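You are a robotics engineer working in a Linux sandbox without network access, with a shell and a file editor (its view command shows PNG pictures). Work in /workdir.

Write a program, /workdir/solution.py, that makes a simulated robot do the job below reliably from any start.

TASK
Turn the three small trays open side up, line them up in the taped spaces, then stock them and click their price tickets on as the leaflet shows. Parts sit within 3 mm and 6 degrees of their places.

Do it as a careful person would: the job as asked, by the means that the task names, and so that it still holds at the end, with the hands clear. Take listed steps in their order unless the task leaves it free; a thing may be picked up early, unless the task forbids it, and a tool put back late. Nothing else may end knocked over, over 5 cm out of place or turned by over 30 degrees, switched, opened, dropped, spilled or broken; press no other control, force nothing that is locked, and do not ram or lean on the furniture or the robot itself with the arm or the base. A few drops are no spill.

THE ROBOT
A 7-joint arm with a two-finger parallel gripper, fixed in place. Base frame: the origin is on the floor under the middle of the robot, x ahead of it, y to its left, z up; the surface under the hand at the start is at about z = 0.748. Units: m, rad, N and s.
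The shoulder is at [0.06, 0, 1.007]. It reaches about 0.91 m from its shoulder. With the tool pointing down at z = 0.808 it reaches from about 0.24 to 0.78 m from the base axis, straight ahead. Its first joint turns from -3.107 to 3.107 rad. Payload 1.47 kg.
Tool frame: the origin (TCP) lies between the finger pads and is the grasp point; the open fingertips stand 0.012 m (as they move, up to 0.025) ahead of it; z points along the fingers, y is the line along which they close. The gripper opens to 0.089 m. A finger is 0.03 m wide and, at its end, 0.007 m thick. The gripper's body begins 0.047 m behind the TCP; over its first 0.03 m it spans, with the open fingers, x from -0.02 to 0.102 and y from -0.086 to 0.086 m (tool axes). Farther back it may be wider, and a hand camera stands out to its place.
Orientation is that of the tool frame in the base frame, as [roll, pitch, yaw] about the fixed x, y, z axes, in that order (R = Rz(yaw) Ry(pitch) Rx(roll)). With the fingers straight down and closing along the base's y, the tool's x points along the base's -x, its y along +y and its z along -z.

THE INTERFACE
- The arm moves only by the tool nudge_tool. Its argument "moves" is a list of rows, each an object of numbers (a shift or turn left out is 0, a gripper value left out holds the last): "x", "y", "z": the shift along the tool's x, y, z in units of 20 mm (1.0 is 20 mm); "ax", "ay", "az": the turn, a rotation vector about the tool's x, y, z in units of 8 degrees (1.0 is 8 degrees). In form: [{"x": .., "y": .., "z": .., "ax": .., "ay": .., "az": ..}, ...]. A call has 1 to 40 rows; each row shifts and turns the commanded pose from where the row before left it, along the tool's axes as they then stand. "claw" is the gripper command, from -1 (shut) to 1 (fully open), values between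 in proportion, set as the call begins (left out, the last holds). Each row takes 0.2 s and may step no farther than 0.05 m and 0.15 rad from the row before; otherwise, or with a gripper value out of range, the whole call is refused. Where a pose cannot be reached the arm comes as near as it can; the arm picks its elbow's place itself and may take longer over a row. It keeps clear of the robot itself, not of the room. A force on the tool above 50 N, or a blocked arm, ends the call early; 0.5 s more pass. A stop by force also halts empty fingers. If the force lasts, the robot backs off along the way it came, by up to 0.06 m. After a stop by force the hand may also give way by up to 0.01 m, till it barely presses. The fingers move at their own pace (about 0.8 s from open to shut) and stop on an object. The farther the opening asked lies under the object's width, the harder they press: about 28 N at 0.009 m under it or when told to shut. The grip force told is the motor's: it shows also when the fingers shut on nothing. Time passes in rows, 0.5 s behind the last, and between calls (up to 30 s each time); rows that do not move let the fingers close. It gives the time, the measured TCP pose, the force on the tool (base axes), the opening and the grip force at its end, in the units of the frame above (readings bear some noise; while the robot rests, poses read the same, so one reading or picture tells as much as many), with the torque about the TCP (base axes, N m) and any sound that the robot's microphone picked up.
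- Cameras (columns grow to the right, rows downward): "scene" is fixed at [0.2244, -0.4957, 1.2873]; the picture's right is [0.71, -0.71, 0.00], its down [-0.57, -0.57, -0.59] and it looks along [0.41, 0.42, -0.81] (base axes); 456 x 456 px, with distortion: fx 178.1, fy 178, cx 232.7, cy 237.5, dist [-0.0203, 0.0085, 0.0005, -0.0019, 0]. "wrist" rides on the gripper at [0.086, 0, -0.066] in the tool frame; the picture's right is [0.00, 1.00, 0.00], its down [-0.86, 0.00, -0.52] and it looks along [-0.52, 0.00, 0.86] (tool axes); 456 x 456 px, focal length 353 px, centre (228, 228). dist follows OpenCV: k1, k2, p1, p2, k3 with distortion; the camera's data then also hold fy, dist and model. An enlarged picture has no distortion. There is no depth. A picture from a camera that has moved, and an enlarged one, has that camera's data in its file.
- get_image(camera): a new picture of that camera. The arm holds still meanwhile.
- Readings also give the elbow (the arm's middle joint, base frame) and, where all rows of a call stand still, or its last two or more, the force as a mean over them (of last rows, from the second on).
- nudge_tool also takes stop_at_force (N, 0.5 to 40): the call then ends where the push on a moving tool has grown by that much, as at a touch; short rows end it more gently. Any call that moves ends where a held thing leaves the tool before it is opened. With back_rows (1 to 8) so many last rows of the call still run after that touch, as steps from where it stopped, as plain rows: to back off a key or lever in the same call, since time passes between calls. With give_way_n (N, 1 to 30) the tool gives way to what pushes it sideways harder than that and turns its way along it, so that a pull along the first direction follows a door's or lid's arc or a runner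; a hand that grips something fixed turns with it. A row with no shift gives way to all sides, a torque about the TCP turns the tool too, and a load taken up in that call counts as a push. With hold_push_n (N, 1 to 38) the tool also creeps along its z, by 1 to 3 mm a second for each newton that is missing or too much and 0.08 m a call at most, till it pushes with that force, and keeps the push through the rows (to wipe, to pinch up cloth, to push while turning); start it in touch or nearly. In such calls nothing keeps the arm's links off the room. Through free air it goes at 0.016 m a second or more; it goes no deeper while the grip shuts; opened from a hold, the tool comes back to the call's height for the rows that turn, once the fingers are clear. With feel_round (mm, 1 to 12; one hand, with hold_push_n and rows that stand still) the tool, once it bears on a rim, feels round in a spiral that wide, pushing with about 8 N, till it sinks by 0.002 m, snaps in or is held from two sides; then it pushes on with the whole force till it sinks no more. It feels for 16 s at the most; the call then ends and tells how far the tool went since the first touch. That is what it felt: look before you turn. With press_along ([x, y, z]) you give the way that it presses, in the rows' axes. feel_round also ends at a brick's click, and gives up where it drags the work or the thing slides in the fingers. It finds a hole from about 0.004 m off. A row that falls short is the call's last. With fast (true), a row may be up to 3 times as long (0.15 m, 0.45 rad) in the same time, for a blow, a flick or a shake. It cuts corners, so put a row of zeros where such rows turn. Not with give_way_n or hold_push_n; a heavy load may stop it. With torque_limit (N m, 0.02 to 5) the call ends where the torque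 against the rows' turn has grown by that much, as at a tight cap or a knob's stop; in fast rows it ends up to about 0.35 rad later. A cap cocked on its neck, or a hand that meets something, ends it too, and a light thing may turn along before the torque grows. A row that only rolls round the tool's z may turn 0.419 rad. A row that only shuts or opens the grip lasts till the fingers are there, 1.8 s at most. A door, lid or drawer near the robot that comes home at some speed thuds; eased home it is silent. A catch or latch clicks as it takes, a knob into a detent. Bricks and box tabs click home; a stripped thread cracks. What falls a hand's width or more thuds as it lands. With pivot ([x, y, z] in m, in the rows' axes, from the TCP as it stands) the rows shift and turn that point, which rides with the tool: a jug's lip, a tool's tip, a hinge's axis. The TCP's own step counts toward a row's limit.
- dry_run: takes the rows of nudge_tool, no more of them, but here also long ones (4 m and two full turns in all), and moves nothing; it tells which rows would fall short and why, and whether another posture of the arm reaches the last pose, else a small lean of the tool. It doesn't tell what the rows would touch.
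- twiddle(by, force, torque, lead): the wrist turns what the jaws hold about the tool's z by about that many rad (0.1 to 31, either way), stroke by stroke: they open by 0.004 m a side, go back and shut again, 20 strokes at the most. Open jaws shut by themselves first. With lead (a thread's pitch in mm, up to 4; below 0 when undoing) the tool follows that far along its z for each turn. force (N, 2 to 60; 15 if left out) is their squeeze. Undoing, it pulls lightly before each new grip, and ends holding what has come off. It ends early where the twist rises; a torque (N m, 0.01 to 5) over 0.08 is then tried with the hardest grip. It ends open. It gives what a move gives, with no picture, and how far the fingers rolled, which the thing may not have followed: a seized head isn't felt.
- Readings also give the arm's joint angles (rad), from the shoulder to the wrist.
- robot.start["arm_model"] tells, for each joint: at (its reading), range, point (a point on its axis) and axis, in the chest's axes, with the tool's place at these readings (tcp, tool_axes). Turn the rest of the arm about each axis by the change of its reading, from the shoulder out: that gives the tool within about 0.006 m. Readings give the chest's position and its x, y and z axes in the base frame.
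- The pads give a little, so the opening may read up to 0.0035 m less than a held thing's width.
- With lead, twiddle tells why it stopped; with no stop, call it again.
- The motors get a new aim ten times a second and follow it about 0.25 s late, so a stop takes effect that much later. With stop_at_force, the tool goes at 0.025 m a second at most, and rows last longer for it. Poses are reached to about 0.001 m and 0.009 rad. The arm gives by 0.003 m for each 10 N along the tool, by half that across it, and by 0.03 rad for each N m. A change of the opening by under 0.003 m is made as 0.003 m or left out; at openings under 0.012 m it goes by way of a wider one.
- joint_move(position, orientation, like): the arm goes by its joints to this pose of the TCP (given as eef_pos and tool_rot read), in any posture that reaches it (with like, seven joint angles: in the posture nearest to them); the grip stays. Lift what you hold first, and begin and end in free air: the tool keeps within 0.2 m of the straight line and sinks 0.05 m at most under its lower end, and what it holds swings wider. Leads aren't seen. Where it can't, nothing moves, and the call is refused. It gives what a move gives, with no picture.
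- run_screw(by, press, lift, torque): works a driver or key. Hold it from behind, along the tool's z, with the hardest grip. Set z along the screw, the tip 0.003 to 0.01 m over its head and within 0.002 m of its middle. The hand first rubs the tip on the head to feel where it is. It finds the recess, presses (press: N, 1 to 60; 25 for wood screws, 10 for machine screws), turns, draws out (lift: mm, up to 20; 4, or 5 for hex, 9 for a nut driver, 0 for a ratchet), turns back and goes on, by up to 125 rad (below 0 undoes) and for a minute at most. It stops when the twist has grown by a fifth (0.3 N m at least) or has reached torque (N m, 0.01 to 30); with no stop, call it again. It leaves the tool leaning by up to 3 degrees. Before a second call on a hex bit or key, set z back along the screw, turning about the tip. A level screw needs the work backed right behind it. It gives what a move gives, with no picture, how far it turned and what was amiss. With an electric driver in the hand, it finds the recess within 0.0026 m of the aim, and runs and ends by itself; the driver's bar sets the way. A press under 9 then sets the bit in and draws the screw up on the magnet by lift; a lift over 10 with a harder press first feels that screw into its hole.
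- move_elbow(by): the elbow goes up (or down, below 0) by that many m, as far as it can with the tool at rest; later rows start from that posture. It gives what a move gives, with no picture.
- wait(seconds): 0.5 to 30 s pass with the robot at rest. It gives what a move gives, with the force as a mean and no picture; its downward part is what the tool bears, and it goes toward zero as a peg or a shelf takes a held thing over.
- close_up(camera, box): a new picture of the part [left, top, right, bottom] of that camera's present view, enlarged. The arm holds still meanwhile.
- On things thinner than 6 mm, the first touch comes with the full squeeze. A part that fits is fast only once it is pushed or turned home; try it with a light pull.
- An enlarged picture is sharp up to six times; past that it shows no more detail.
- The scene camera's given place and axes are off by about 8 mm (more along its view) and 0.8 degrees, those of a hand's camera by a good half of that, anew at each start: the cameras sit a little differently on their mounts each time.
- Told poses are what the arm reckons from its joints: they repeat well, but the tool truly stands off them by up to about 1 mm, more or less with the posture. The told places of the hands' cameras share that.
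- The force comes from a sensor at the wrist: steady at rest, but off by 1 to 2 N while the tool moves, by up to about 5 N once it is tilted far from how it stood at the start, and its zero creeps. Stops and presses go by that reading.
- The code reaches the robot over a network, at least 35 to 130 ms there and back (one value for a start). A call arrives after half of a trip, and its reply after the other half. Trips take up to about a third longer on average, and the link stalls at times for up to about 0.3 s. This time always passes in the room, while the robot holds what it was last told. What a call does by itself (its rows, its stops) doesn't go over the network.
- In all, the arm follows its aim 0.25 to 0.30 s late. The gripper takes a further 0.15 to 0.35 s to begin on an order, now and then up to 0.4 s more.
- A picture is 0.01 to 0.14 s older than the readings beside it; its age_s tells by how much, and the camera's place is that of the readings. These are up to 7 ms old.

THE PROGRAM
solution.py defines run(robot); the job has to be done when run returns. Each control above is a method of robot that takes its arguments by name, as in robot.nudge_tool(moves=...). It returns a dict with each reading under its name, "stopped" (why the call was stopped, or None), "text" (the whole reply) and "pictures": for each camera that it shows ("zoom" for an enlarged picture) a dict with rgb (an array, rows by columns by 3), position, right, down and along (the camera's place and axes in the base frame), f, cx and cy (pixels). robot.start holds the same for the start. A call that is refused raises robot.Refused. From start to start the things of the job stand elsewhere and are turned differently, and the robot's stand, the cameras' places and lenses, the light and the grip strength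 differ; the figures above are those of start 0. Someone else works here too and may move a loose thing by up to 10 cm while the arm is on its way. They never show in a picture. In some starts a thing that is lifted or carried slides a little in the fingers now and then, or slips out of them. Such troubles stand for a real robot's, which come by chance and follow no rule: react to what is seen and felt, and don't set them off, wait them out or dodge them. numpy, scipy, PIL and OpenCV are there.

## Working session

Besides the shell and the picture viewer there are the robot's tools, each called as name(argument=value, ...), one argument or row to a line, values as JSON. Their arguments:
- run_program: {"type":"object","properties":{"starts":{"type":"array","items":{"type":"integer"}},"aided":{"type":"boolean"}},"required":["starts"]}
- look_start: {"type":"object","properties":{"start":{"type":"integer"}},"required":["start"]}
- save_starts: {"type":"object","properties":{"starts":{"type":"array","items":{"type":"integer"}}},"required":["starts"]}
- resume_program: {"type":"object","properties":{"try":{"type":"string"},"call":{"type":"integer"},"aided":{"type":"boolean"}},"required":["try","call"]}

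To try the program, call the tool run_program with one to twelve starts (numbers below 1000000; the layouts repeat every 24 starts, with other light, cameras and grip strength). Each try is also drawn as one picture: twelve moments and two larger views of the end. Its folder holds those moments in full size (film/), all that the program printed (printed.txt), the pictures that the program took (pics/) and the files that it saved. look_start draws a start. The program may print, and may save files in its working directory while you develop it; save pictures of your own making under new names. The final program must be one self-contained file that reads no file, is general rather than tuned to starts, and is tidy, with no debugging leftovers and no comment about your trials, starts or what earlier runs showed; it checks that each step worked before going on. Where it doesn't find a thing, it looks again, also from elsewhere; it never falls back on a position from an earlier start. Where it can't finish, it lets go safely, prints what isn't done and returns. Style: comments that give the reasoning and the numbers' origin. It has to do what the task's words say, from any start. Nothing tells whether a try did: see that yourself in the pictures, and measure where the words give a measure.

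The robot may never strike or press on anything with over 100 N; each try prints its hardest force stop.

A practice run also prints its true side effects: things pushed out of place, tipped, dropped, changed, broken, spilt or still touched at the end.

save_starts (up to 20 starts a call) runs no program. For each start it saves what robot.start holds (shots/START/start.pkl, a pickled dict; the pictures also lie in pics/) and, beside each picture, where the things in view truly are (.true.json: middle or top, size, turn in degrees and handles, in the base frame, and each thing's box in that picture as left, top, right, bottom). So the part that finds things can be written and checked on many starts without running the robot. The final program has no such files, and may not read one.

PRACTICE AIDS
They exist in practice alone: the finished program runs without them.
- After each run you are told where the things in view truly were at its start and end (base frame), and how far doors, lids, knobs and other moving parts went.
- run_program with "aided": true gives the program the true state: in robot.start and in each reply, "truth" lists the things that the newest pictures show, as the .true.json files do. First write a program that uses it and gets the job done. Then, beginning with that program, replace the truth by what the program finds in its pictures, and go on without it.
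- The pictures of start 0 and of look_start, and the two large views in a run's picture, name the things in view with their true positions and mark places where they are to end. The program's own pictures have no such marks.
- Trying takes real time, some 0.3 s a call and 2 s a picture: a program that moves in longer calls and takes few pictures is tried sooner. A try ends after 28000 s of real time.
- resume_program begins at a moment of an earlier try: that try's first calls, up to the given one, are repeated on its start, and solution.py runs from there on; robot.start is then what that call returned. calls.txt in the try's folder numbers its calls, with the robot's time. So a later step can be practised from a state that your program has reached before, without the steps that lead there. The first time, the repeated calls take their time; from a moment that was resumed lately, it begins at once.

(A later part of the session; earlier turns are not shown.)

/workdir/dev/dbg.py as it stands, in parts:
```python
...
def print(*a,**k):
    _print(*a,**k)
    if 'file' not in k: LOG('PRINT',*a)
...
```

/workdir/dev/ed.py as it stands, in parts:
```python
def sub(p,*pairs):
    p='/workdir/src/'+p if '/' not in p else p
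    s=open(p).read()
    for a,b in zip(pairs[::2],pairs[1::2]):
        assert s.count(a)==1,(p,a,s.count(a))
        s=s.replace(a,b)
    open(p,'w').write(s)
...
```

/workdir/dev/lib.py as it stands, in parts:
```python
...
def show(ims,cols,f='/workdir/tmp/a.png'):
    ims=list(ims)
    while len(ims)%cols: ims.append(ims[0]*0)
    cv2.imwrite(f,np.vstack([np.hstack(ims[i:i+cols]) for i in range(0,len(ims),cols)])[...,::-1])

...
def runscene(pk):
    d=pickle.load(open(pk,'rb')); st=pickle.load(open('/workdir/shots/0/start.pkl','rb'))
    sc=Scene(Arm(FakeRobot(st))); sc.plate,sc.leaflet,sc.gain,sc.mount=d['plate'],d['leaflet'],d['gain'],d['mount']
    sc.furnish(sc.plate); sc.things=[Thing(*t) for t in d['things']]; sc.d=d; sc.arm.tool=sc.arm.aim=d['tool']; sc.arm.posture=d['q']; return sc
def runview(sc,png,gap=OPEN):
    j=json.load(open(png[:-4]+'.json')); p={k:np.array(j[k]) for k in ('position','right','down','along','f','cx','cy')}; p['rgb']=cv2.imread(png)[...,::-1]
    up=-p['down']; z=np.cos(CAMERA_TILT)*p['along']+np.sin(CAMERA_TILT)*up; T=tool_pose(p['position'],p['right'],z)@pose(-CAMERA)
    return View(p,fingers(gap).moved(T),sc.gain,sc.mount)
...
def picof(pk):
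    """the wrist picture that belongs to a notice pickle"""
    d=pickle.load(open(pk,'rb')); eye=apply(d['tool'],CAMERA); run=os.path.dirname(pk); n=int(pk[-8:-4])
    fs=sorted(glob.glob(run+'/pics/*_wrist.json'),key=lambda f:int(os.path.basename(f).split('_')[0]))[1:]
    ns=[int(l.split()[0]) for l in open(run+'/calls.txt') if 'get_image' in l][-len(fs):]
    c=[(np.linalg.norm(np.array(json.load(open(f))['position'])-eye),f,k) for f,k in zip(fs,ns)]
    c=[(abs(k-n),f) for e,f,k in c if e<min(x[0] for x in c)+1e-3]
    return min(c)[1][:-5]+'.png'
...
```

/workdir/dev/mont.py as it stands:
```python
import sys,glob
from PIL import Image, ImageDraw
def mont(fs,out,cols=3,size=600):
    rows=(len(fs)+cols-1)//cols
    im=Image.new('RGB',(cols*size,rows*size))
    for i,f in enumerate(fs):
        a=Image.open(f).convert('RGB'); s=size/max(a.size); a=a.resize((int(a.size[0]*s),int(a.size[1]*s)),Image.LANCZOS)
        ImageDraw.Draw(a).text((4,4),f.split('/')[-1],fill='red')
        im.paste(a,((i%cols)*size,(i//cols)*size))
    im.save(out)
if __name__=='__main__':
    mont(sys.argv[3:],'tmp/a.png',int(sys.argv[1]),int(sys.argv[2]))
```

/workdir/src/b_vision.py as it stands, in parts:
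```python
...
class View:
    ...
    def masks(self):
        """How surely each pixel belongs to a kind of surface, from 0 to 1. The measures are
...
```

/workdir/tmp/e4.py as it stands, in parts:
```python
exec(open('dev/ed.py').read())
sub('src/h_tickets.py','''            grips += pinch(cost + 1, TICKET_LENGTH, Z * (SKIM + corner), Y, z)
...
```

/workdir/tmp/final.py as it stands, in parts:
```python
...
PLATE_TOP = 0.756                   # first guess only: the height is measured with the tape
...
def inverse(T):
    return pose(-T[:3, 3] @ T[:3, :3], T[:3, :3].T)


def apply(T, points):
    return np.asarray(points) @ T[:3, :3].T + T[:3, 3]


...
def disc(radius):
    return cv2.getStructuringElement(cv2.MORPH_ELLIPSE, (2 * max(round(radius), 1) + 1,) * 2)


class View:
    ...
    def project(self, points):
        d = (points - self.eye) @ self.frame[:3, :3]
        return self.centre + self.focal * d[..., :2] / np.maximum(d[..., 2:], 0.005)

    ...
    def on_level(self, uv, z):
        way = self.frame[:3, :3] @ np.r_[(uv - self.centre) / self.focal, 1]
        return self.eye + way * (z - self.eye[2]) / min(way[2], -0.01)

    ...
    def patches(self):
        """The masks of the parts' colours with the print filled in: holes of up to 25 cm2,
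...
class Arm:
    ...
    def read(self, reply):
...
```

```bash
cd /workdir; sed -n '229,332p' runs/070_start67/log.txt | cut -c1-190
```

```text
[878 t1264 cpu49] MOVE ticket yellow up -> up cost 2.71 grip 0.0 tilt 0.0 0.0 open 28.0 28.0 rooms 1.22 1.49 from [-109.7 -510.3  -16. ] to [-125.    0.    0.]
[883 t1271 cpu49] hover 1.0 1.0 0.98 [-0.1 -0.3] 0.12
[886 t1278 cpu49] shut tool [ 341.9 -616.   775.2] err [ 0.2 -0.3  1.3] F [-0.3  0.3  2.5] gap 4.0
[888 t1281 cpu49] lifted tool [ 342.1 -615.2  858.5] err [ 0.4  0.5 -0.4] F [-0.6  0.1 -0.7] gap 4.0
[906 t1301 cpu49] feel [0.3 8.2 9.2] [-0.5  0.2 -0.4]
[909 t1306 cpu49] press [-0.3  0.5  8.7] [-0.4  0.4 -0.3] None
[910 t1306 cpu49] press [-0.2  0.6  8.6] [-1.5  1.2  2.2] None
[911 t1307 cpu49] press [-0.3  0.5  5.5] [-0.8  0.6 -0.5] None
[912 t1308 cpu49] press [-0.5  0.3  5. ] [-0.9  3.3  1.3] None
[913 t1309 cpu49] press [-0.7  0.6  4.9] [-2.4  2.3  4.9] None
[914 t1310 cpu49] press [-0.5  0.6  4.8] [-3.6  2.   7.7] None
[915 t1311 cpu49] press [-0.5  0.6  4.8] [-4.2  3.  12.3] None
[918 t1314 cpu49] press [-0.7  1.3  5.6] [-0.4  0.3 -0.6] None
[919 t1314 cpu49] press [-0.3  1.4  5.1] [-0.4  0.2  0.1] None
[920 t1315 cpu49] press [-0.2  1.3  5. ] [-2.1  0.8  4.7] None
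[921 t1316 cpu49] press [-0.1  1.2  4.9] [-3.9  1.5  7.9] None
[922 t1317 cpu49] press [-0.1  1.3  4.9] [-4.8 -0.6 12.2] None
[944 t1344 cpu50] put tool [ 342.  -616.1  779.6] err [0. 0. 0.] F [-0.7  0.3  0.3] gap 4.0
[947 t1348 cpu50] PRINT Trying to click the yellow ticket on: the yellow ticket has slid in the fingers.
[949 t1352 cpu50] STEP click the yellow ticket on
[960 t1367 cpu50] examine yellow ticket [1.0, 0.36, 0.4] [-109.7 -510.3  -16. ]
[960 t1367 cpu50] examined yellow ticket up 1.0 [-109.1 -510.3  -16. ] z [0. 0. 1.] x [1. 0. 0.]
[975 t1384 cpu50] examine yellow ticket [1.0, 0.36, 0.44] [-109.3 -510.5  -16. ]
[975 t1384 cpu50] examined yellow ticket up 1.0 [-109.3 -510.4  -16. ] z [0. 0. 1.] x [1. 0. 0.]
[975 t1384 cpu51] MOVE ticket yellow up -> up cost 7.51 grip 0.26 tilt 0.0 0.0 open 28.0 28.0 rooms 3.2 3.57 from [-109.3 -510.4  -16. ] to [-125.    0.    0.]
[980 t1391 cpu51] hover 0.89 1.0 0.95 [-0.4 -2.6] -0.19
[983 t1397 cpu51] shut tool [ 341.8 -616.3  774.4] err [-0.3 -0.5  0.5] F [-0.1 -0.2  1.7] gap 4.0
[985 t1400 cpu51] STOPPED nudge_tool stopped in row 5: the held thing left the tool; the commanded pose is now the measured one
[985 t1400 cpu51] PRINT Trying to click the yellow ticket on: stopped in row 5: the held thing left the tool; the commanded pose is now the measured one.
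[987 t1404 cpu51] STEP click the yellow ticket on
[992 t1411 cpu51] seen green up [ 0.8 -0.2  0. ] -0.11 0.96 1 0.0
[995 t1414 cpu51] seen yellow up [1.2 0.4 0. ] 0.18 0.92 1 0.0
[999 t1420 cpu51] seen blue up [ 0.7 -0.5  0. ] 0.03 0.98 1 0.0
[1019 t1443 cpu52] examine yellow None [] [ 0.  0. 40.]
[1026 t1451 cpu54] tumbled [('t', -0.0), ('t', -0.04), ('t', -0.07), ('t', -0.15), ('t', -0.15)] []
[1093 t1541 cpu57] examine yellow None [] [ 0.  0. 40.]
[1101 t1550 cpu58] tumbled [('t', 0.28), ('t', 0.23), ('t', 0.2), ('t', -0.0), ('t', -0.06)] []
[1156 t1626 cpu60] examine blue carton [0.96] [  -0.1 -181.2    3. ]
[1156 t1626 cpu60] barcode blue [ 0.  -0.1 -2.3]
[1156 t1626 cpu60] examined blue carton up 0.96 [  -0.4 -180.4    3. ] z [0. 0. 1.] x [ 1. -0.  0.]
[1167 t1639 cpu61] examine green ticket [0.99, 0.39, 0.33] [-125.3  238.8    0. ]
[1167 t1639 cpu61] examined green ticket up 0.99 [-125.2  238.2    0. ] z [0. 0. 1.] x [-1.  0.  0.]
[1181 t1657 cpu61] examine green carton [0.99] [  0.4 242.1   3. ]
[1181 t1657 cpu61] barcode green [ 0.   0.1 -1.2]
[1181 t1657 cpu61] examined green carton up 0.99 [  0.1 237.7   3. ] z [0. 0. 1.] x [ 1. -0.  0.]
[1208 t1692 cpu62] examine yellow None [] [ 0.  0. 40.]
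[1216 t1702 cpu64] tumbled [('t', 0.2), ('t', -0.05), ('t', -0.06), ('t', -0.11), ('t', -0.14)] []
[1276 t1775 cpu66] examine yellow None [] [ 0.  0. 40.]
[1289 t1796 cpu70] tumbled [('t', -0.18), ('t', -0.34), ('t', -0.36), ('t', -0.38), ('t', -0.4)] []
[1326 t1845 cpu71] PRINT Trying to click the yellow ticket on: the yellow ticket isn't to be found.
[1328 t1849 cpu71] STEP click the yellow ticket on
[1369 t1896 cpu72] examine yellow None [] [ 0.  0. 40.]
[1379 t1910 cpu74] tumbled [('t', 0.05), ('t', -0.06), ('t', -0.1), ('t', -0.15), ('t', -0.25)] []
[1443 t1990 cpu76] examine yellow None [] [ 0.  0. 40.]
[1451 t2002 cpu78] tumbled [('t', 0.2), ('t', 0.2), ('t', 0.16), ('t', 0.14), ('t', 0.12)] []
[1476 t2037 cpu79] PRINT Trying to click the yellow ticket on: the yellow ticket isn't to be found.
[1478 t2042 cpu79] STEP click the yellow ticket on
[1505 t2072 cpu79] examine yellow None [] [ 0.  0. 40.]
[1514 t2085 cpu81] tumbled [('t', 0.09), ('t', 0.09), ('t', 0.04), ('t', -0.02), ('t', -0.03)] []
[1579 t2164 cpu83] examine yellow None [] [ 0.  0. 40.]
[1586 t2172 cpu86] tumbled [('t', -0.22), ('t', -0.24), ('t', -0.3), ('t', -0.38), ('t', -0.4)] []
[1626 t2224 cpu88] examine yellow ticket [1.0, 0.38, 0.44] [-108.2 -509.8  -16. ]
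[1626 t2224 cpu88] examined yellow ticket up 1.0 [-108.5 -509.6  -16. ] z [0. 0. 1.] x [1. 0. 0.]
[1626 t2224 cpu88] MOVE ticket yellow up -> up cost 8.73 grip 0.69 tilt 0.0 0.0 open 28.0 28.0 rooms 3.26 3.57 from [-108.5 -509.6  -16. ] to [-125.    0.    0.]
[1631 t2230 cpu88] hover 1.0 1.0 0.96 [-0.6 -0.1] -0.22
[1634 t2237 cpu88] shut tool [ 343.3 -614.9  774.3] err [0.4 0.1 0.4] F [-0.2  0.3 -0.8] gap 4.0
[1636 t2240 cpu88] lifted tool [ 343.1 -614.9  859.1] err [0.2 0.1 0.2] F [-0.4  0.6 -1.1] gap 4.0
[1637 t2242 cpu88] STOPPED joint_move the held thing left the tool; the commanded pose is now the measured one
[1637 t2242 cpu88] SOUND ['thud']
[1637 t2242 cpu88] PRINT Trying to click the yellow ticket on: the held thing left the tool; the commanded pose is now the measured one.
[1639 t2246 cpu88] STEP click the yellow ticket on
[1646 t2257 cpu88] seen green up [0.3 1.  0. ] 0.07 0.96 1 0.0
[1651 t2266 cpu88] seen yellow up [ 1.1 -0.   0. ] 0.15 0.92 1 0.0
[1655 t2270 cpu88] seen blue up [ 0.5 -0.6  0. ] 0.03 1.0 1 0.0
[1678 t2298 cpu89] examine yellow None [] [ 0.  0. 40.]
[1685 t2306 cpu90] tumbled [('t', 0.14), ('t', 0.08), ('t', 0.05), ('t', 0.03), ('t', 0.02)] []
[1748 t2384 cpu92] examine yellow None [] [ 0.  0. 40.]
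[1758 t2398 cpu94] tumbled [('t', 0.0), ('t', -0.02), ('t', -0.21), ('t', -0.24), ('t', -0.25)] []
[1844 t2508 cpu97] examine yellow None [] [ 0.  0. 40.]
[1853 t2521 cpu98] tumbled [('t', 0.25), ('t', 0.21), ('t', 0.19), ('t', 0.19), ('t', 0.17)] []
[1922 t2612 cpu100] examine yellow None [] [ 0.  0. 40.]
[1930 t2622 cpu102] tumbled [('t', 0.19), ('t', 0.15), ('t', 0.12), ('t', 0.11), ('t', 0.1)] []
[1952 t2649 cpu103] PRINT Trying to click the yellow ticket on: the yellow ticket isn't to be found.
[1954 t2653 cpu103] STEP click the yellow ticket on
[1991 t2701 cpu104] examine yellow None [] [ 0.  0. 40.]
[2001 t2716 cpu106] tumbled [('t', 0.12), ('t', 0.03), ('t', 0.01), ('t', -0.03), ('t', -0.14)] []
[2068 t2798 cpu108] examine yellow None [] [ 0.  0. 40.]
[2078 t2812 cpu110] tumbled [('t', 0.32), ('t', 0.19), ('t', 0.17), ('t', 0.14), ('t', 0.12)] []
[2108 t2849 cpu111] PRINT Trying to click the yellow ticket on: the yellow ticket isn't to be found.
[2110 t2852 cpu111] STEP click the yellow ticket on
[2151 t2902 cpu112] examine yellow None [] [ 0.  0. 40.]
[2157 t2908 cpu117] tumbled [('t', -0.07), ('t', -0.18), ('t', -0.21), ('t', -0.26), ('t', -0.31)] []
[2228 t3006 cpu119] examine yellow None [] [ 0.  0. 40.]
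[2239 t3024 cpu121] tumbled [('t', 0.01), ('t', -0.02), ('t', -0.04), ('t', -0.04), ('t', -0.07)] []
[2264 t3059 cpu122] examine yellow None [] [ -97.8 -450.9   20.5]
[2271 t3066 cpu127] tumbled [('t', 0.95), ('t', 0.94), ('t', 0.94), ('t', 0.93), ('t', 0.93)] [0.97, 0.97, 0.97, 0.97, 0.97]
[2271 t3066 cpu127] examined yellow ticket up 0.96 [-106.2 -477.7  -16. ] z [0. 0. 1.] x [ 1.  -0.2  0. ]
[2285 t3087 cpu128] examine yellow ticket [0.99, 0.35, 0.62] [-106.6 -477.7  -16. ]
[2285 t3087 cpu128] examined yellow ticket up 0.99 [-106.1 -477.7  -16. ] z [0. 0. 1.] x [ 1.  -0.2  0. ]
[2285 t3087 cpu128] MOVE ticket yellow up -> up cost 7.42 grip 0.27 tilt 0.0 0.0 open 28.0 28.0 rooms 3.2 3.53 from [-106.1 -477.7  -16. ] to [-125.    0.    0.]
[2290 t3094 cpu128] hover 0.99 0.93 0.94 [-0.3 -0.2] -0.18
[2293 t3102 cpu128] shut tool [ 345.4 -583.4  774.4] err [ 0.2 -0.3  0.5] F [0.7 0.5 0. ] gap 4.0
[2295 t3105 cpu128] lifted tool [ 345.4 -583.   858.4] err [ 0.2  0.1 -0.5] F [ 0.3  0.7 -1.3] gap 4.0
[2309 t3124 cpu128] feel [-0.1 -8.4  8.2] [ 0.6  0.5 -0.9]
```

```bash
cd /workdir; ls runs/070_start67/n1[01]*.jpg | head -12; python dev/mont.py 4 320 $(ls runs/070_start67/n1[01]*.jpg | head -12)
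```

```text
runs/070_start67/n1002.jpg
runs/070_start67/n1005.jpg
runs/070_start67/n1009.jpg
runs/070_start67/n1030.jpg
runs/070_start67/n1035.jpg
runs/070_start67/n1039.jpg
runs/070_start67/n1042.jpg
runs/070_start67/n1045.jpg
runs/070_start67/n1049.jpg
runs/070_start67/n1053.jpg
runs/070_start67/n1057.jpg
runs/070_start67/n1061.jpg
```

View /workdir/tmp/a.png

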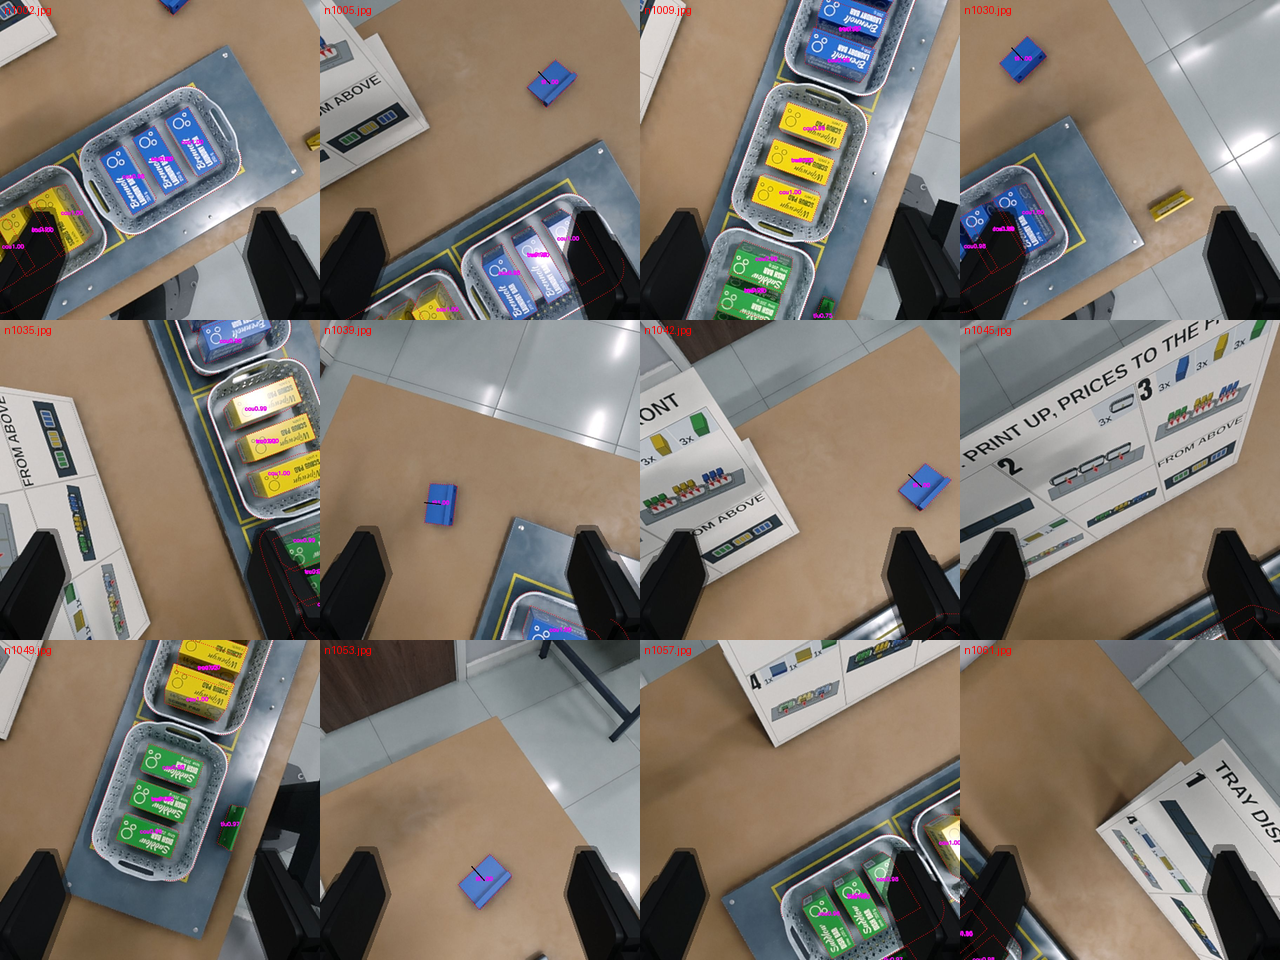

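```bash
cd /workdir; cat tmp/w2.py; python tmp/w2.py runs/070_start67/n1030.pkl 2>&1 | tail -20; sed -n '/^def colour_patches/,/^def /p;/^class View/,/^def /p' src/b_vision.py | head -120; grep -n "^def \|^class " src/b_vision.py
```

```text
exec(open('dev/lib.py').read())
_id=identify
def identify(colour, place, reach, view, evidence, others):
    trials = [trial for kind, state in (("carton", "up"), ("ticket", "lying"), ("ticket", "up"))
              for trial in match(Thing(kind, colour, state, pose(place)), view, evidence, reach)]
    print(' identify',colour,P(place),round(reach,3))
    for s,t in trials:
        f=refine(t,[view],others); print('   ',t.kind,t.state,round(s,2),P(t.place),round(yaw_of(t.frame)/DEG),'->',round(f.quality,2),P(f.place),round(yaw_of(f.frame)/DEG),np.round(cover(f,view,others),2))
    return _id(colour, place, reach, view, evidence, others)
for f in sys.argv[1:]:
    sc=runscene(f); sc.surveyed=True; P=lambda p: np.round(apply(inverse(sc.plate),p)[:2]*1e3).astype(int).tolist()
    sc.things=[Thing(*t) for t in pickle.loads(sc.d['before'])]
    v=runview(sc,picof(f),round(sc.d['gap'],3)); print(f)
    for t in sc.loose():
        o=sc.obstacles(t); c=cover(t,v,o)
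        if c[0]>0.3: fit=refine(t,[v],o,reaches=(0.004,0.0015,0.001)); print(' known',t,t.state,P(t.place),round(t.quality,2),np.round(c,2),'->',round(fit.quality,2),P(fit.place))
    sc.notice(v); print([(str(t),P(t.place),round(t.quality,2),t.new) for t in sc.loose() if cover(t,v,Solid())[0]>0.3])
    show([overlay(v,sc.things),np.repeat(np.uint8(cv2.resize(v.patches['green'],None,fx=2,fy=2)*255)[...,None],3,2)],2)
runs/070_start67/n1030.pkl
 known blue carton up [0, -297] 1.0 [0.83 0.75] -> 1.0 [0, -296]
 known blue ticket lying [245, -416] 1.0 [1.   0.94] -> 1.0 [244, -416]
[('blue carton', [1, -239], 1.0, False), ('blue carton', [0, -297], 1.0, False), ('blue ticket', [244, -416], 1.0, False)]
class View:
    """A picture of the hand camera. `mount` (shift and turn in the camera's axes) corrects the
    camera's told place, `gain` its colour cast; `screen` is a solid that hides what is behind."""

    def __init__(self, picture, screen, gain, mount):
        self.rgb = (picture["rgb"] * gain).astype(np.float32)
        axes = np.column_stack([picture[k] for k in ("right", "down", "along")])
        self.told = pose(picture["position"], Rotation.from_matrix(axes).as_matrix())
        self.focal, self.centre = picture["f"], np.array([picture["cx"], picture["cy"]])
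        self.screen = screen
        self.remount(mount)

    def remount(self, mount):
        self.frame = self.told @ pose(mount[:3], turn(mount[3:]))
        self.eye = self.frame[:3, 3]

    def project(self, points):
        d = (points - self.eye) @ self.frame[:3, :3]
        return self.centre + self.focal * d[..., :2] / np.maximum(d[..., 2:], 0.005)

    def off_line(self, points, uv, normals):
        """By how many pixels the points miss the lines through `uv`."""
        return ((self.project(points) - uv) * normals).sum(1)

    def on_level(self, uv, z):
        way = self.frame[:3, :3] @ np.r_[(uv - self.centre) / self.focal, 1]
        return self.eye + way * (z - self.eye[2]) / min(way[2], -0.01)

    def pixel(self, point):
        """A pixel's size at that point."""
        return max((point - self.eye) @ self.frame[:3, 2], 0.05) / self.focal

    def draw(self, parts, size=None, origin=0, shrink=1):
        """The outline of convex parts (each an array of points), filled."""
        mask = np.zeros(size or self.rgb.shape[:2], np.uint8)
        for points in parts:
            uv = np.clip((self.project(points) - origin) / shrink - 0.5, -2000, 2000)
            cv2.fillConvexPoly(mask, cv2.convexHull(np.int32(np.round(uv * 8))), 1, shift=3)
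        return mask

    @cached_property
    def clear(self):
        """1 where the screen doesn't hide the view; 4 px are added for the blur."""
        return 1 - cv2.dilate(self.draw(self.screen.corners()), disc(4)).astype(np.float32)

    def at(self, image, points):
        """An image's values at a 2D array of points; NaN where they can't be seen."""
        uv = self.project(points)
        return np.where(sample(self.clear, uv) > 0.5, sample(image, uv), np.nan)

    @cached_property
    def masks(self):
        """How surely each pixel belongs to a kind of surface, from 0 to 1. The measures are
        ratios, so shade doesn't matter. The bench reads up to 0.14 as yellow and the plate up
        to 0.17 as blue; the parts read 0.5 or more, and about 0.3 under a lamp's sheen."""
        soft = cv2.GaussianBlur(self.rgb, (0, 0), 0.8)
        (r, g, b), bright = soft.transpose(2, 0, 1), soft.max(2) + 15
        green = ramp((g - np.maximum(r, b)) / bright, 0.06, 0.22)
        yellow = ramp((g - b - np.abs(r - 1.08 * g)) / bright, 0.18, 0.34) * (1 - green)
        blue = ramp((b - g) / bright, 0.19, 0.31) * (b > r)
        pale = ramp(soft.min(2) / bright, 0.72, 0.82)
        return {"green": green, "yellow": yellow, "blue": blue, "pale": pale,
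                "bench": ramp((r - b) / bright, 0.04, 0.20)}

    @cached_property
    def patches(self):
        """The masks of the parts' colours with the print filled in: holes of up to 25 cm2,
        unless the bench shows through them."""
        area = self.pixel(self.on_level(self.centre, PLATE_TOP)) ** 2
        patches = {}
        for colour in SPACES:
            mask = np.uint8(self.masks[colour] > 0.5)
            rings, tree = cv2.findContours(mask, cv2.RETR_CCOMP, cv2.CHAIN_APPROX_SIMPLE)
            holes = [ring for i, ring in enumerate(rings)
                     if tree[0, i, 3] >= 0 and cv2.contourArea(ring) * area < 0.0025]
            filled = cv2.drawContours(np.zeros_like(mask), holes, -1, 1, -1)
            patches[colour] = np.maximum(self.masks[colour], filled * (self.masks["bench"] < 0.9))
        return patches

    def across(self, image, points, along, outward, reach):
        """Profiles of an image across edges, in steps of a quarter pixel, `reach` pixels to both
        sides. Gives the profiles, their pixel places and the edges' normals in the picture."""
        uv = self.project(points)
        normal = unit(self.project(points + 1e-3 * along) - uv)[:, ::-1] * (1, -1)
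        side = ((self.project(points + 1e-3 * outward) - uv) * normal).sum(1)
        normal *= np.where(side < 0, -1, 1)[:, None]
        steps = np.arange(-round(4 * reach), round(4 * reach) + 1) / 4
        places = uv[:, None] + steps[:, None] * normal[:, None]
        values = sample(image, places)
        values[~(sample(self.clear, places) > 0.5)] = np.nan
        return values, places, normal


# A ticket in its body's frame: on the underside of its foot, with z up the card.
TICKET = Solid.of(((-FOOT_WIDTH / 2, -TICKET_LENGTH / 2, 0),
                   (FOOT_WIDTH / 2, TICKET_LENGTH / 2, FOOT_HEIGHT)),
                  ((-CARD / 2, -TICKET_LENGTH / 2, FOOT_HEIGHT),
                   (CARD / 2, TICKET_LENGTH / 2, TICKET_HEIGHT)))
LAID = pose((-TICKET_HEIGHT / 2, 0, FOOT_WIDTH / 2 * np.cos(LYING) + FOOT_HEIGHT * np.sin(LYING)),
            turn(Y * (np.pi / 2 + LYING)))


def tray_hull():
3:def sample(image, uv):
9:def ramp(value, low, high):
13:def mean_of(values, axis=0):
18:def slope(values, blur=4):
23:def disc(radius):
27:class View:
129:def tray_hull():
142:def tray_walls():
161:class Thing:
241:def edges_of(thing, view, reach, others):
268:def refine(thing, views, others=Solid(), reaches=ROUGH, level=True):
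303:def match(thing, view, evidence, reach, hollow=False):
333:def cover(thing, view, others):
346:def identify(colour, place, reach, view, evidence, others):
361:def explains(thing, patch, view, others):
369:def sight_lines(view, points, colour, known, others):
379:def thickest(views, place, reach, *sought):
392:def fan(view, point, *sought):
402:def tumble(thing, lines, others, rng):
436:def quarter_turns(carton, views, others):
455:def print_side(carton, view):
467:def label_side(ticket, view):
477:def oriented(thing, views):
485:def find_tray(views, place, reach):
517:def white_balance(pictures):
525:def find_plate(views):
550:def tape_points():
561:def finger_edges(views, tool):
577:def tape_lines(view, plate, reach):
596:def calibrate(views, plate, tool):
626:def find_leaflet(views, plate):
```

```bash
cd /workdir; cat > tmp/y1.py <<'EOF'
exec(open('dev/lib.py').read())
ims=[]
for f in sys.argv[2:]:
    colour=sys.argv[1]
    sc=runscene(f); P=lambda p: np.round(apply(inverse(sc.plate),p)[:2]*1e3).astype(int).tolist()
    v=runview(sc,picof(f),round(sc.d['gap'],3))
    pixel=v.pixel(v.on_level(v.centre,PLATE_TOP))
    target=apply(sc.plate,(-0.108,-0.51,0.0)); uv=v.project(target)
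    if not (20<uv[0]<436 and 20<uv[1]<436): continue
    left=np.uint8(v.patches[colour]*v.clear>0.5)
    op=cv2.morphologyEx(left,cv2.MORPH_OPEN,disc(0.006/pixel))
    x,y=np.int32(np.clip(uv-50,0,356))
    print(f,uv.round(),'raw',left[y:y+100,x:x+100].sum()*pixel**2*1e4,'opened',op[y:y+100,x:x+100].sum()*pixel**2*1e4)
    for im in (np.uint8(np.clip(v.rgb,0,255)),np.repeat(np.uint8(v.patches[colour]*255)[...,None],3,2),np.repeat(op[...,None]*255,3,2)):
        ims.append(cv2.resize(im[y:y+100,x:x+100],(200,200),interpolation=cv2.INTER_NEAREST))
show(ims[:36],6)
EOF
python tmp/y1.py yellow $(ls runs/070_start67/n1[0-5]*.pkl)
```

```text
runs/070_start67/n1030.pkl [300. 293.] raw 13.76906034988046 opened 0.0
runs/070_start67/n1105.pkl [326. 234.] raw 15.16239425735955 opened 2.679124104691038
runs/070_start67/n1244.pkl [298. 294.] raw 13.955577183582527 opened 0.0
runs/070_start67/n1310.pkl [409.  28.] raw 19.121907330459486 opened 6.556907800625835
runs/070_start67/n1319.pkl [299. 295.] raw 15.135598073052268 opened 4.001365007818416
runs/070_start67/n1344.pkl [323. 233.] raw 13.783733117558496 opened 0.0
runs/070_start67/n1419.pkl [299. 295.] raw 15.11178068483107 opened 4.452319261269807
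runs/070_start67/n1539.pkl [300. 295.] raw 14.028357283589212 opened 0.0
```

View /workdir/tmp/a.png

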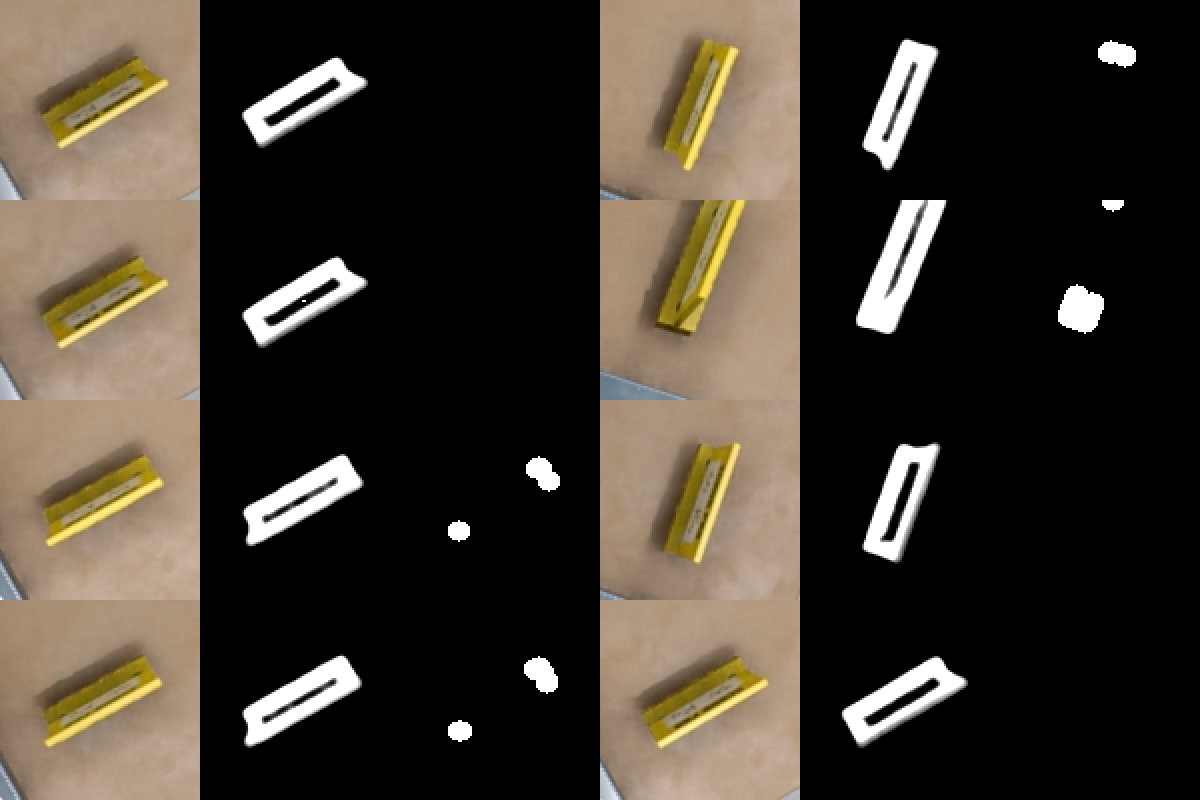

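```bash
cd /workdir; cp -r src src_v11; python - <<'EOF'
exec(open('dev/ed.py').read())
sub('src/b_vision.py','''        """The masks of the parts' colours with the print filled in: holes of up to 25 cm2,
        unless the bench shows through them."""''','''        """The masks of the parts' colours with the print filled in: holes of up to 25 cm2. Where
        they have the bench's colour, only up to 10 cm2: a ticket's label in the shade has it too."""''',
'''            holes = [ring for i, ring in enumerate(rings)
                     if tree[0, i, 3] >= 0 and cv2.contourArea(ring) * area < 0.0025]
            filled = cv2.drawContours(np.zeros_like(mask), holes, -1, 1, -1)
            patches[colour] = np.maximum(self.masks[colour], filled * (self.masks["bench"] < 0.9))
''','''            sizes = np.ones(mask.shape, np.float32)
            for i, ring in enumerate(rings):
                if tree[0, i, 3] >= 0:
                    cv2.drawContours(sizes, [ring], -1, cv2.contourArea(ring) * area, -1)
            filled = sizes < np.where(self.masks["bench"] < 0.9, 0.0025, 0.0010)
            patches[colour] = np.maximum(self.masks[colour], filled)
''')
EOF
grep -n "travel(\|routes(" src/*.py | cut -c1-170; cat dev/ed.py; cat tmp/reg.py | head -40
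```

```text
src/d_scene.py:113:    def routes(self, start, goal, body, *but, straight=False):
src/d_scene.py:142:    def travel(self, T, posture, load=None):
src/d_scene.py:149:        stops = next(self.routes(arm.posture, posture, body, straight=bool(load)), None)
src/d_scene.py:221:                    and any(self.routes(arm.posture, postures[0], hand(OPEN)))):
src/d_scene.py:223:                return self.travel(T, postures[0])
src/e_plan.py:141:            if any(scene.routes(take.postures[0], put.postures[0], body, thing, straight=True)):
src/e_plan.py:179:    scene.travel(path[0], move.take.postures[0])
src/e_plan.py:211:        scene.travel(move.put.path[0], move.put.postures[0], load_of(move.thing, move.grip))
src/e_plan.py:255:            scene.travel(move.take.path[0], move.take.postures[0], load_of(move.thing, move.grip))
src/f_trays.py:54:                scene.travel(path[0], postures[0])
src/i_mishaps.py:128:            scene.travel(path[0], postures[0])
def sub(p,*pairs):
    p='/workdir/src/'+p if '/' not in p else p
    s=open(p).read()
    for a,b in zip(pairs[::2],pairs[1::2]):
        assert s.count(a)==1,(p,a,s.count(a))
        s=s.replace(a,b)
    open(p,'w').write(s)
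def cut(p,a,b,new):
    p='/workdir/src/'+p if '/' not in p else p
    s=open(p).read(); i=s.index(a); j=s.index(b,i) if b else len(s)
    open(p,'w').write(s[:i]+new+s[j:])
import sys
exec(open('dev/lib.py').read().replace('/workdir/src/','/workdir/'+sys.argv[1]+'/'))
np.set_printoptions(precision=4,suppress=True,linewidth=200)
for run in ['runs/056_start26','runs/056_start30','runs/055_start4']:
    js=sorted(glob.glob(run+'/pics/*_wrist.json'),key=lambda f:int(os.path.basename(f).split('_')[0]))[1:]
    P=np.array([json.load(open(f))['position'] for f in js])
    ns=np.array([int(l.split()[0]) for l in open(run+'/calls.txt') if 'get_image' in l][-len(js):])
    pks=sorted(glob.glob(run+'/n*.pkl')); sc=runscene(pks[0]); gain=sc.gain
    sc.mount=np.zeros(6); V=[runview(sc,f[:-5]+'.png') for f in js[:8]]
    score,pl=find_plate(V[:3]); j=json.load(open(js[0])); z=np.cos(CAMERA_TILT)*np.array(j['along'])-np.sin(CAMERA_TILT)*np.array(j['down'])
    pl,m,miss=calibrate(V,pl,tool_pose(np.array(j['position']),np.array(j['right']),z)@pose(-CAMERA)); print(round(score,3),pl[:3,3],m,round(miss,3))
    t=find_tray(V[:2],pl[:3,3],0.1); print(t.state,t.place,round(t.quality,3))
    for pk in pks[::4]:
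        sc=runscene(pk); n=int(pk[-8:-4]); e=np.linalg.norm(P-apply(sc.d['tool'],CAMERA),axis=1)
        i=np.argmin(np.where(e<e.min()+1e-3,np.abs(ns-n),1e9)); v=runview(sc,js[i][:-5]+'.png')
        sc.things=[Thing(*t) for t in pickle.loads(sc.d['before'])]; sc.notice(v)
        print(n,len(sc.things),sum(t.frame[:3,[0,3]].ravel() for t in sc.things),round(sum(t.quality for t in sc.things),3))
for f in sorted(glob.glob('runs/055_start*/e*.pkl'))[::9]:
    d=pickle.load(open(f,'rb')); sc=runscene(f)
    V=[View(v,Solid(*v['screen']),sc.gain,sc.mount) for v in d['views']]
    it=iter(V+V); Scene.view=lambda *a: next(it)
    g=d['guess'] and Thing(*d['guess']); sc.things+=[g] if g else []
    t=sc.examine(d['colour'],d['place'],g); print(f,t and (str(t),t.state,t.place,t.body[:3,0],round(t.quality,2)))
```

```bash
cd /workdir; for r in 070_start45 070_start72 070_start77; do echo == $r; grep -B6 -A3 -E "met something|backing off" runs/$r/log.txt | cut -c1-200; done
```

```text
== 070_start45
[573 t804 cpu43] seen blue up [0.8 0.7 0. ] 0.03 0.93 1 0.0
[573 t804 cpu43] stock blue [(array([0.8, 0.6]), -0.1, 1.0)]
[576 t808 cpu44] MOVE carton blue up -> up cost 3.31 grip 0.5 tilt 12.0 12.0 open 64.0 43.6 rooms 0.1 2.71 from [350.3 321.2 -16. ] to [   0.4 -179.7    3. ]
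[580 t814 cpu44] hover 1.0 1.0 0.95 [-0.4 -0.3] 0.01
[583 t821 cpu44] shut tool [747.9 168.2 789.7] err [ 0.1 -0.   0.3] F [-0.1 -0.1  0.3] gap 40.0
[585 t825 cpu44] lifted tool [748.3 168.2 874.9] err [ 0.5 -0.   0.5] F [-0.7 -0.1 -2.8] gap 40.0
[620 t868 cpu44] PRINT Trying to stock the blue cartons: the blue carton met something.
[625 t875 cpu44] STEP stock the blue cartons
[630 t881 cpu45] seen green up [0.2 0.1 0. ] 0.23 0.94 1 0.0
[636 t890 cpu45] seen yellow up [ 0.2 -0.2  0. ] -0.05 0.9 1 0.0
--
[806 t1106 cpu56] MOVE carton blue up -> up cost 2.71 grip 0.0 tilt 0.0 0.0 open 64.0 43.6 rooms 0.2 2.51 from [263.2 508.2 -16. ] to [   0.4 -295.8    3. ]
[812 t1115 cpu56] hover 0.99 1.0 0.95 [0.5 0.8] -0.17
[815 t1122 cpu56] shut tool [663.2 354.2 789.9] err [-0.   0.2 -0. ] F [-0.5 -0.3 -0.2] gap 40.0
[816 t1124 cpu56] STOPPED nudge_tool stopped in row 4: the held thing left the tool; the commanded pose is now the measured one
[816 t1124 cpu56] PRINT Trying to stock the blue cartons: stopped in row 4: the held thing left the tool; the commanded pose is now the measured one.
[818 t1126 cpu56] STOPPED nudge_tool stopped in row 1: the held thing left the tool; the commanded pose is now the measured one
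[818 t1126 cpu56] PRINT While backing off: stopped in row 1: the held thing left the tool; the commanded pose is now the measured one.
[820 t1130 cpu56] STEP stock the blue cartons
[825 t1136 cpu56] seen green up [ 0.1 -0.   0. ] 0.22 0.95 1 0.0
[828 t1139 cpu57] seen yellow up [-0.5 -0.4  0. ] -0.0 0.93 1 0.0
== 070_start72
[231 t334 cpu23] seen green up [ 1.3 -0.   0. ] 0.05 0.98 1 0.0
[231 t334 cpu23] stock green []
[235 t340 cpu24] MOVE carton green up -> up cost 0.18 grip 0.0 tilt 0.0 0.0 open 66.0 66.0 rooms 0.09 0.08 from [214.6 196.6 -16. ] to [  0.6 238.    3. ]
[239 t344 cpu24] hover 0.92 1.0 0.91 [ 0.2 -0.6] 0.11
[242 t351 cpu24] shut tool [615.4  92.9 784.3] err [0.3 0.3 0.4] F [-0.5  0.5  0.6] gap 42.0
[244 t354 cpu24] lifted tool [614.6  93.3 868.1] err [-0.5  0.7 -0.8] F [-0.4  0.8 -1.4] gap 42.0
[259 t375 cpu24] PRINT Trying to stock the green cartons: the green carton met something.
[264 t382 cpu24] STEP stock the green cartons
[269 t388 cpu24] seen green up [ 1.1 -0.1  0. ] 0.07 0.97 1 0.0
[272 t391 cpu25] seen yellow up [0.8 0.6 0. ] -0.2 0.97 1 0.0
== 070_start77
[332 t508 cpu31] MOVE carton green up -> up cost 4.82 grip 0.0 tilt 0.0 0.0 open 66.0 45.6 rooms 0.13 2.19 from [193.7 103.5 -16. ] to [ -0.3 175.8   3. ]
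[336 t514 cpu31] hover 0.95 1.0 0.94 [ 0.  -0.1] 0.0
[339 t521 cpu31] shut tool [593.1 -51.3 782.5] err [ 0.2  0.2 -0.2] F [-0.4  0.1  0.5] gap 42.2
[341 t525 cpu31] STOPPED nudge_tool stopped in row 5: the held thing left the tool; the commanded pose is now the measured one
[341 t525 cpu31] PRINT Trying to stock the green cartons: stopped in row 5: the held thing left the tool; the commanded pose is now the measured one.
[343 t527 cpu31] STOPPED nudge_tool stopped in row 1: the held thing left the tool; the commanded pose is now the measured one
[343 t527 cpu31] PRINT While backing off: stopped in row 1: the held thing left the tool; the commanded pose is now the measured one.
[345 t531 cpu31] STEP stock the green cartons
[350 t538 cpu32] seen green up [-0.6 -0.1  0. ] -0.0 1.0 1 0.0
[353 t541 cpu32] seen yellow up [-0.9 -1.   0. ] 0.09 0.98 1 0.0
```

```bash
cd /workdir; grep -E "^(59[5-9]|60[0-9]|61[0-9]|62[0-5]) " runs/070_start45/trace.txt | cut -c1-130 | sed 's/q\[.*\]//' | grep -v joint; echo; grep -E "^(24[4-9]|25[0-9]|26[0-4]) " runs/070_start72/trace.txt | cut -c1-170 | sed 's/q\[.*\]//'; grep -A14 "^\[264 " runs/070_start72/log.txt | cut -c1-170;  grep -A14 "^\[625 " runs/070_start45/log.txt | cut -c1-170
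```

```text
600 t840.7 nudge [ 398.2 -332.9  876.7] F[-0.6 -0.2 -2.3] gap 40.0 27.8  1 
601 t843.5 nudge [ 397.5 -333.7  826. ] F[-0.7  0.  -2.3] gap 40.0 27.5  11 
602 t844.7 nudge [ 397.9 -333.6  823.5] F[-0.7  0.  -2. ] gap 40.0 28.0  9 stopped in row 3: 
603 t846.7 nudge [ 396.8 -333.4  893.9] F[-0.6 -0.1 -2.6] gap 40.0 27.6  7 
618 t863.6 nudge [747.3 167.9 857.7] F[-0.8 -0.2 -2.8] gap 40.0 27.5  1 
619 t866.4 nudge [747.6 168.4 809.7] F[-1.1  0.3  0.6] gap 40.0 27.8  11 
620 t867.5 nudge [747.4 168.1 809.7] F[-1.  -0.1 -0.8] gap 40.0 26.9  9 stopped in row 3: the
621 t868.5 wait [747.8 168.3 809.8] F[-0.6 -0.1 -1.8] gap 40.0 27.9  0 
622 t869.3 nudge [747.8 168.3 809.8] F[-0.4 -0.1 -2.1] gap 40.0 27.8  1 
623 t870.5 nudge [748.3 168.6 809.9] F[-0.5 -0.2 -1.3] gap 40.0 27.5  24 stopped in row 3: th
624 t872.4 nudge [747.5 169.1 808.7] F[-0.4 -0.1  0.4] gap 47.5 0.0  1 
625 t875.0 nudge [739.7 171.3 907.5] F[-0.5 -0.2 -0.1] gap 47.5 0.0  10 

244 t354.5 nudge [614.6  93.3 868.1] F[-0.4  0.8 -1.4] gap 42.0 27.9  5 
245 t356.3 joint [561.7 102.1 872.4] F[-0.1  0.5 -1.9] gap 42.0 27.7  0 
246 t357.3 joint [507.9 113.1 877.5] F[-0.5  0.3 -2. ] gap 42.0 28.4  0 
247 t358.3 joint [454.5 123.4 883.5] F[-0.5  0.3 -1.8] gap 42.0 27.9  0 
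248 t359.2 joint [401.  133.6 888.5] F[-0.1  0.8 -1.6] gap 42.0 27.6  0 
249 t360.0 nudge [401.7 133.8 871.2] F[-0.4  0.6 -1.2] gap 42.0 27.8  1 
250 t362.8 nudge [401.5 133.3 820.8] F[-0.6  0.3 -1.5] gap 42.0 27.7  11 
251 t363.8 nudge [401.7 133.3 820.6] F[-0.2  0.5 -1.6] gap 42.0 27.4  9 stopped in row 2: the force on the tool changed by as much a
252 t365.7 nudge [400.9 133.  887.8] F[ 0.   0.1 -1.8] gap 42.0 27.7  7 
253 t367.4 joint [454.  123.2 882.5] F[-0.2  0.4 -1.5] gap 42.0 27.7  0 
254 t368.4 joint [507.8 113.1 878.4] F[-0.6  0.5 -1.8] gap 42.0 28.3  0 
255 t369.5 joint [561.3 102.9 873.7] F[-0.4  0.5 -1.9] gap 42.0 27.4  0 
256 t370.6 joint [615.   92.8 868.3] F[-0.3  0.3 -2. ] gap 42.0 28.1  0 
257 t371.3 nudge [614.5  93.  853.7] F[-0.5  0.3 -1.1] gap 42.0 27.4  1 
258 t374.1 nudge [615.   92.9 802.1] F[-0.5  0.3 -1.9] gap 42.0 27.0  11 
259 t375.1 nudge [614.6  93.1 801.6] F[-0.2  0.4 -1.7] gap 42.0 28.0  9 stopped in row 2: the force on the tool changed by as much a
260 t376.2 wait [614.9  93.1 801.8] F[-0.5  0.7 -1.9] gap 42.0 27.5  0 
261 t376.9 nudge [614.9  93.1 801.9] F[-0.3  0.4 -1.8] gap 42.0 28.1  1 
262 t378.0 nudge [615.4  93.1 801.5] F[-0.1  0.4  0. ] gap 42.0 27.4  21 stopped in row 3: the force on the tool changed by as much a
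263 t379.2 nudge [614.6  92.1 801.5] F[-0.5  0.4  0.5] gap 49.6 0.0  1 
264 t381.8 nudge [614.3  93.2 901.1] F[-0.4  0.7  0. ] gap 49.6 0.0  10 
[264 t382 cpu24] STEP stock the green cartons
[269 t388 cpu24] seen green up [ 1.1 -0.1  0. ] 0.07 0.97 1 0.0
[272 t391 cpu25] seen yellow up [0.8 0.6 0. ] -0.2 0.97 1 0.0
[275 t394 cpu25] seen blue up [0.4 0.1 0. ] 0.05 0.99 1 0.0
[285 t406 cpu25] examine green carton [0.98] [215.   34.4 -16. ]
[285 t406 cpu25] barcode green [ 0.   0.  -2.3]
[285 t406 cpu25] examined green carton up 0.98 [214.9  33.7 -16. ] z [0. 0. 1.] x [ 1.  -0.1  0. ]
[297 t420 cpu25] examine green carton [0.97] [217.4 197.1 -16. ]
[297 t420 cpu25] barcode green [ 0.  -0.  -2.3]
[297 t420 cpu25] examined green carton up 0.97 [214.4 197.3 -16. ] z [0. 0. 1.] x [ 1.  -0.1  0. ]
[301 t425 cpu25] seen green up [ 0.9 -0.1  0. ] 0.06 0.97 1 0.0
[301 t425 cpu26] stock green []
[305 t433 cpu28] MOVE carton green up -> up cost 0.99 grip 0.0 tilt 0.0 0.0 open 66.0 66.0 rooms 0.52 0.29 from [214.4 197.  -16. ] to [  0.5 237.9   3. ]
[311 t441 cpu28] hover 0.9 1.0 0.94 [0.4 1.1] -0.05
[314 t448 cpu28] shut tool [614.9  93.4 784.1] err [0.  0.4 0.2] F [0.2 0.7 0.5] gap 42.0
[625 t875 cpu44] STEP stock the blue cartons
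[630 t881 cpu45] seen green up [0.2 0.1 0. ] 0.23 0.94 1 0.0
[636 t890 cpu45] seen yellow up [ 0.2 -0.2  0. ] -0.05 0.9 1 0.0
[639 t893 cpu45] seen blue up [0.8 0.5 0. ] 0.0 0.91 1 0.0
[652 t906 cpu45] examine blue None [] [  -0. -238.   40.]
[659 t914 cpu47] tumbled [('c', -0.5), ('c', -0.5), ('c', -0.75), ('c', -0.75), ('c', -0.75)] []
[696 t959 cpu49] examine blue None [] [319.1 330.4  19.9]
[704 t968 cpu51] tumbled [('c', 0.92), ('c', 0.92), ('c', 0.92), ('c', 0.92), ('c', 0.91)] [1.0, 1.0, 1.0, 1.0, 1.0]
[710 t976 cpu51] barcode blue [ 0.   0.  -2.5]
[710 t976 cpu51] examined blue carton up 0.99 [351.1 320.6 -16. ] z [0. 0. 1.] x [ 0.9 -0.4  0. ]
[714 t981 cpu51] seen blue up [0.7 0.8 0. ] 0.04 0.94 1 0.0
[714 t981 cpu51] stock blue [(array([0.8, 0.8]), -0.2, 1.0)]
[717 t985 cpu53] MOVE carton blue up -> up cost 9.17 grip 0.92 tilt 12.0 12.0 open 64.0 48.0 rooms 0.17 5.41 from [351.  320.7 -16. ] to [   0.3 -175.6    3. ]
[723 t994 cpu53] hover 0.99 1.0 0.93 [0.1 0.7] -0.12
[726 t1002 cpu53] shut tool [748.5 167.6 789.9] err [-0.  -0.1  0.5] F [-0.8 -0.5  0.2] gap 40.0
```

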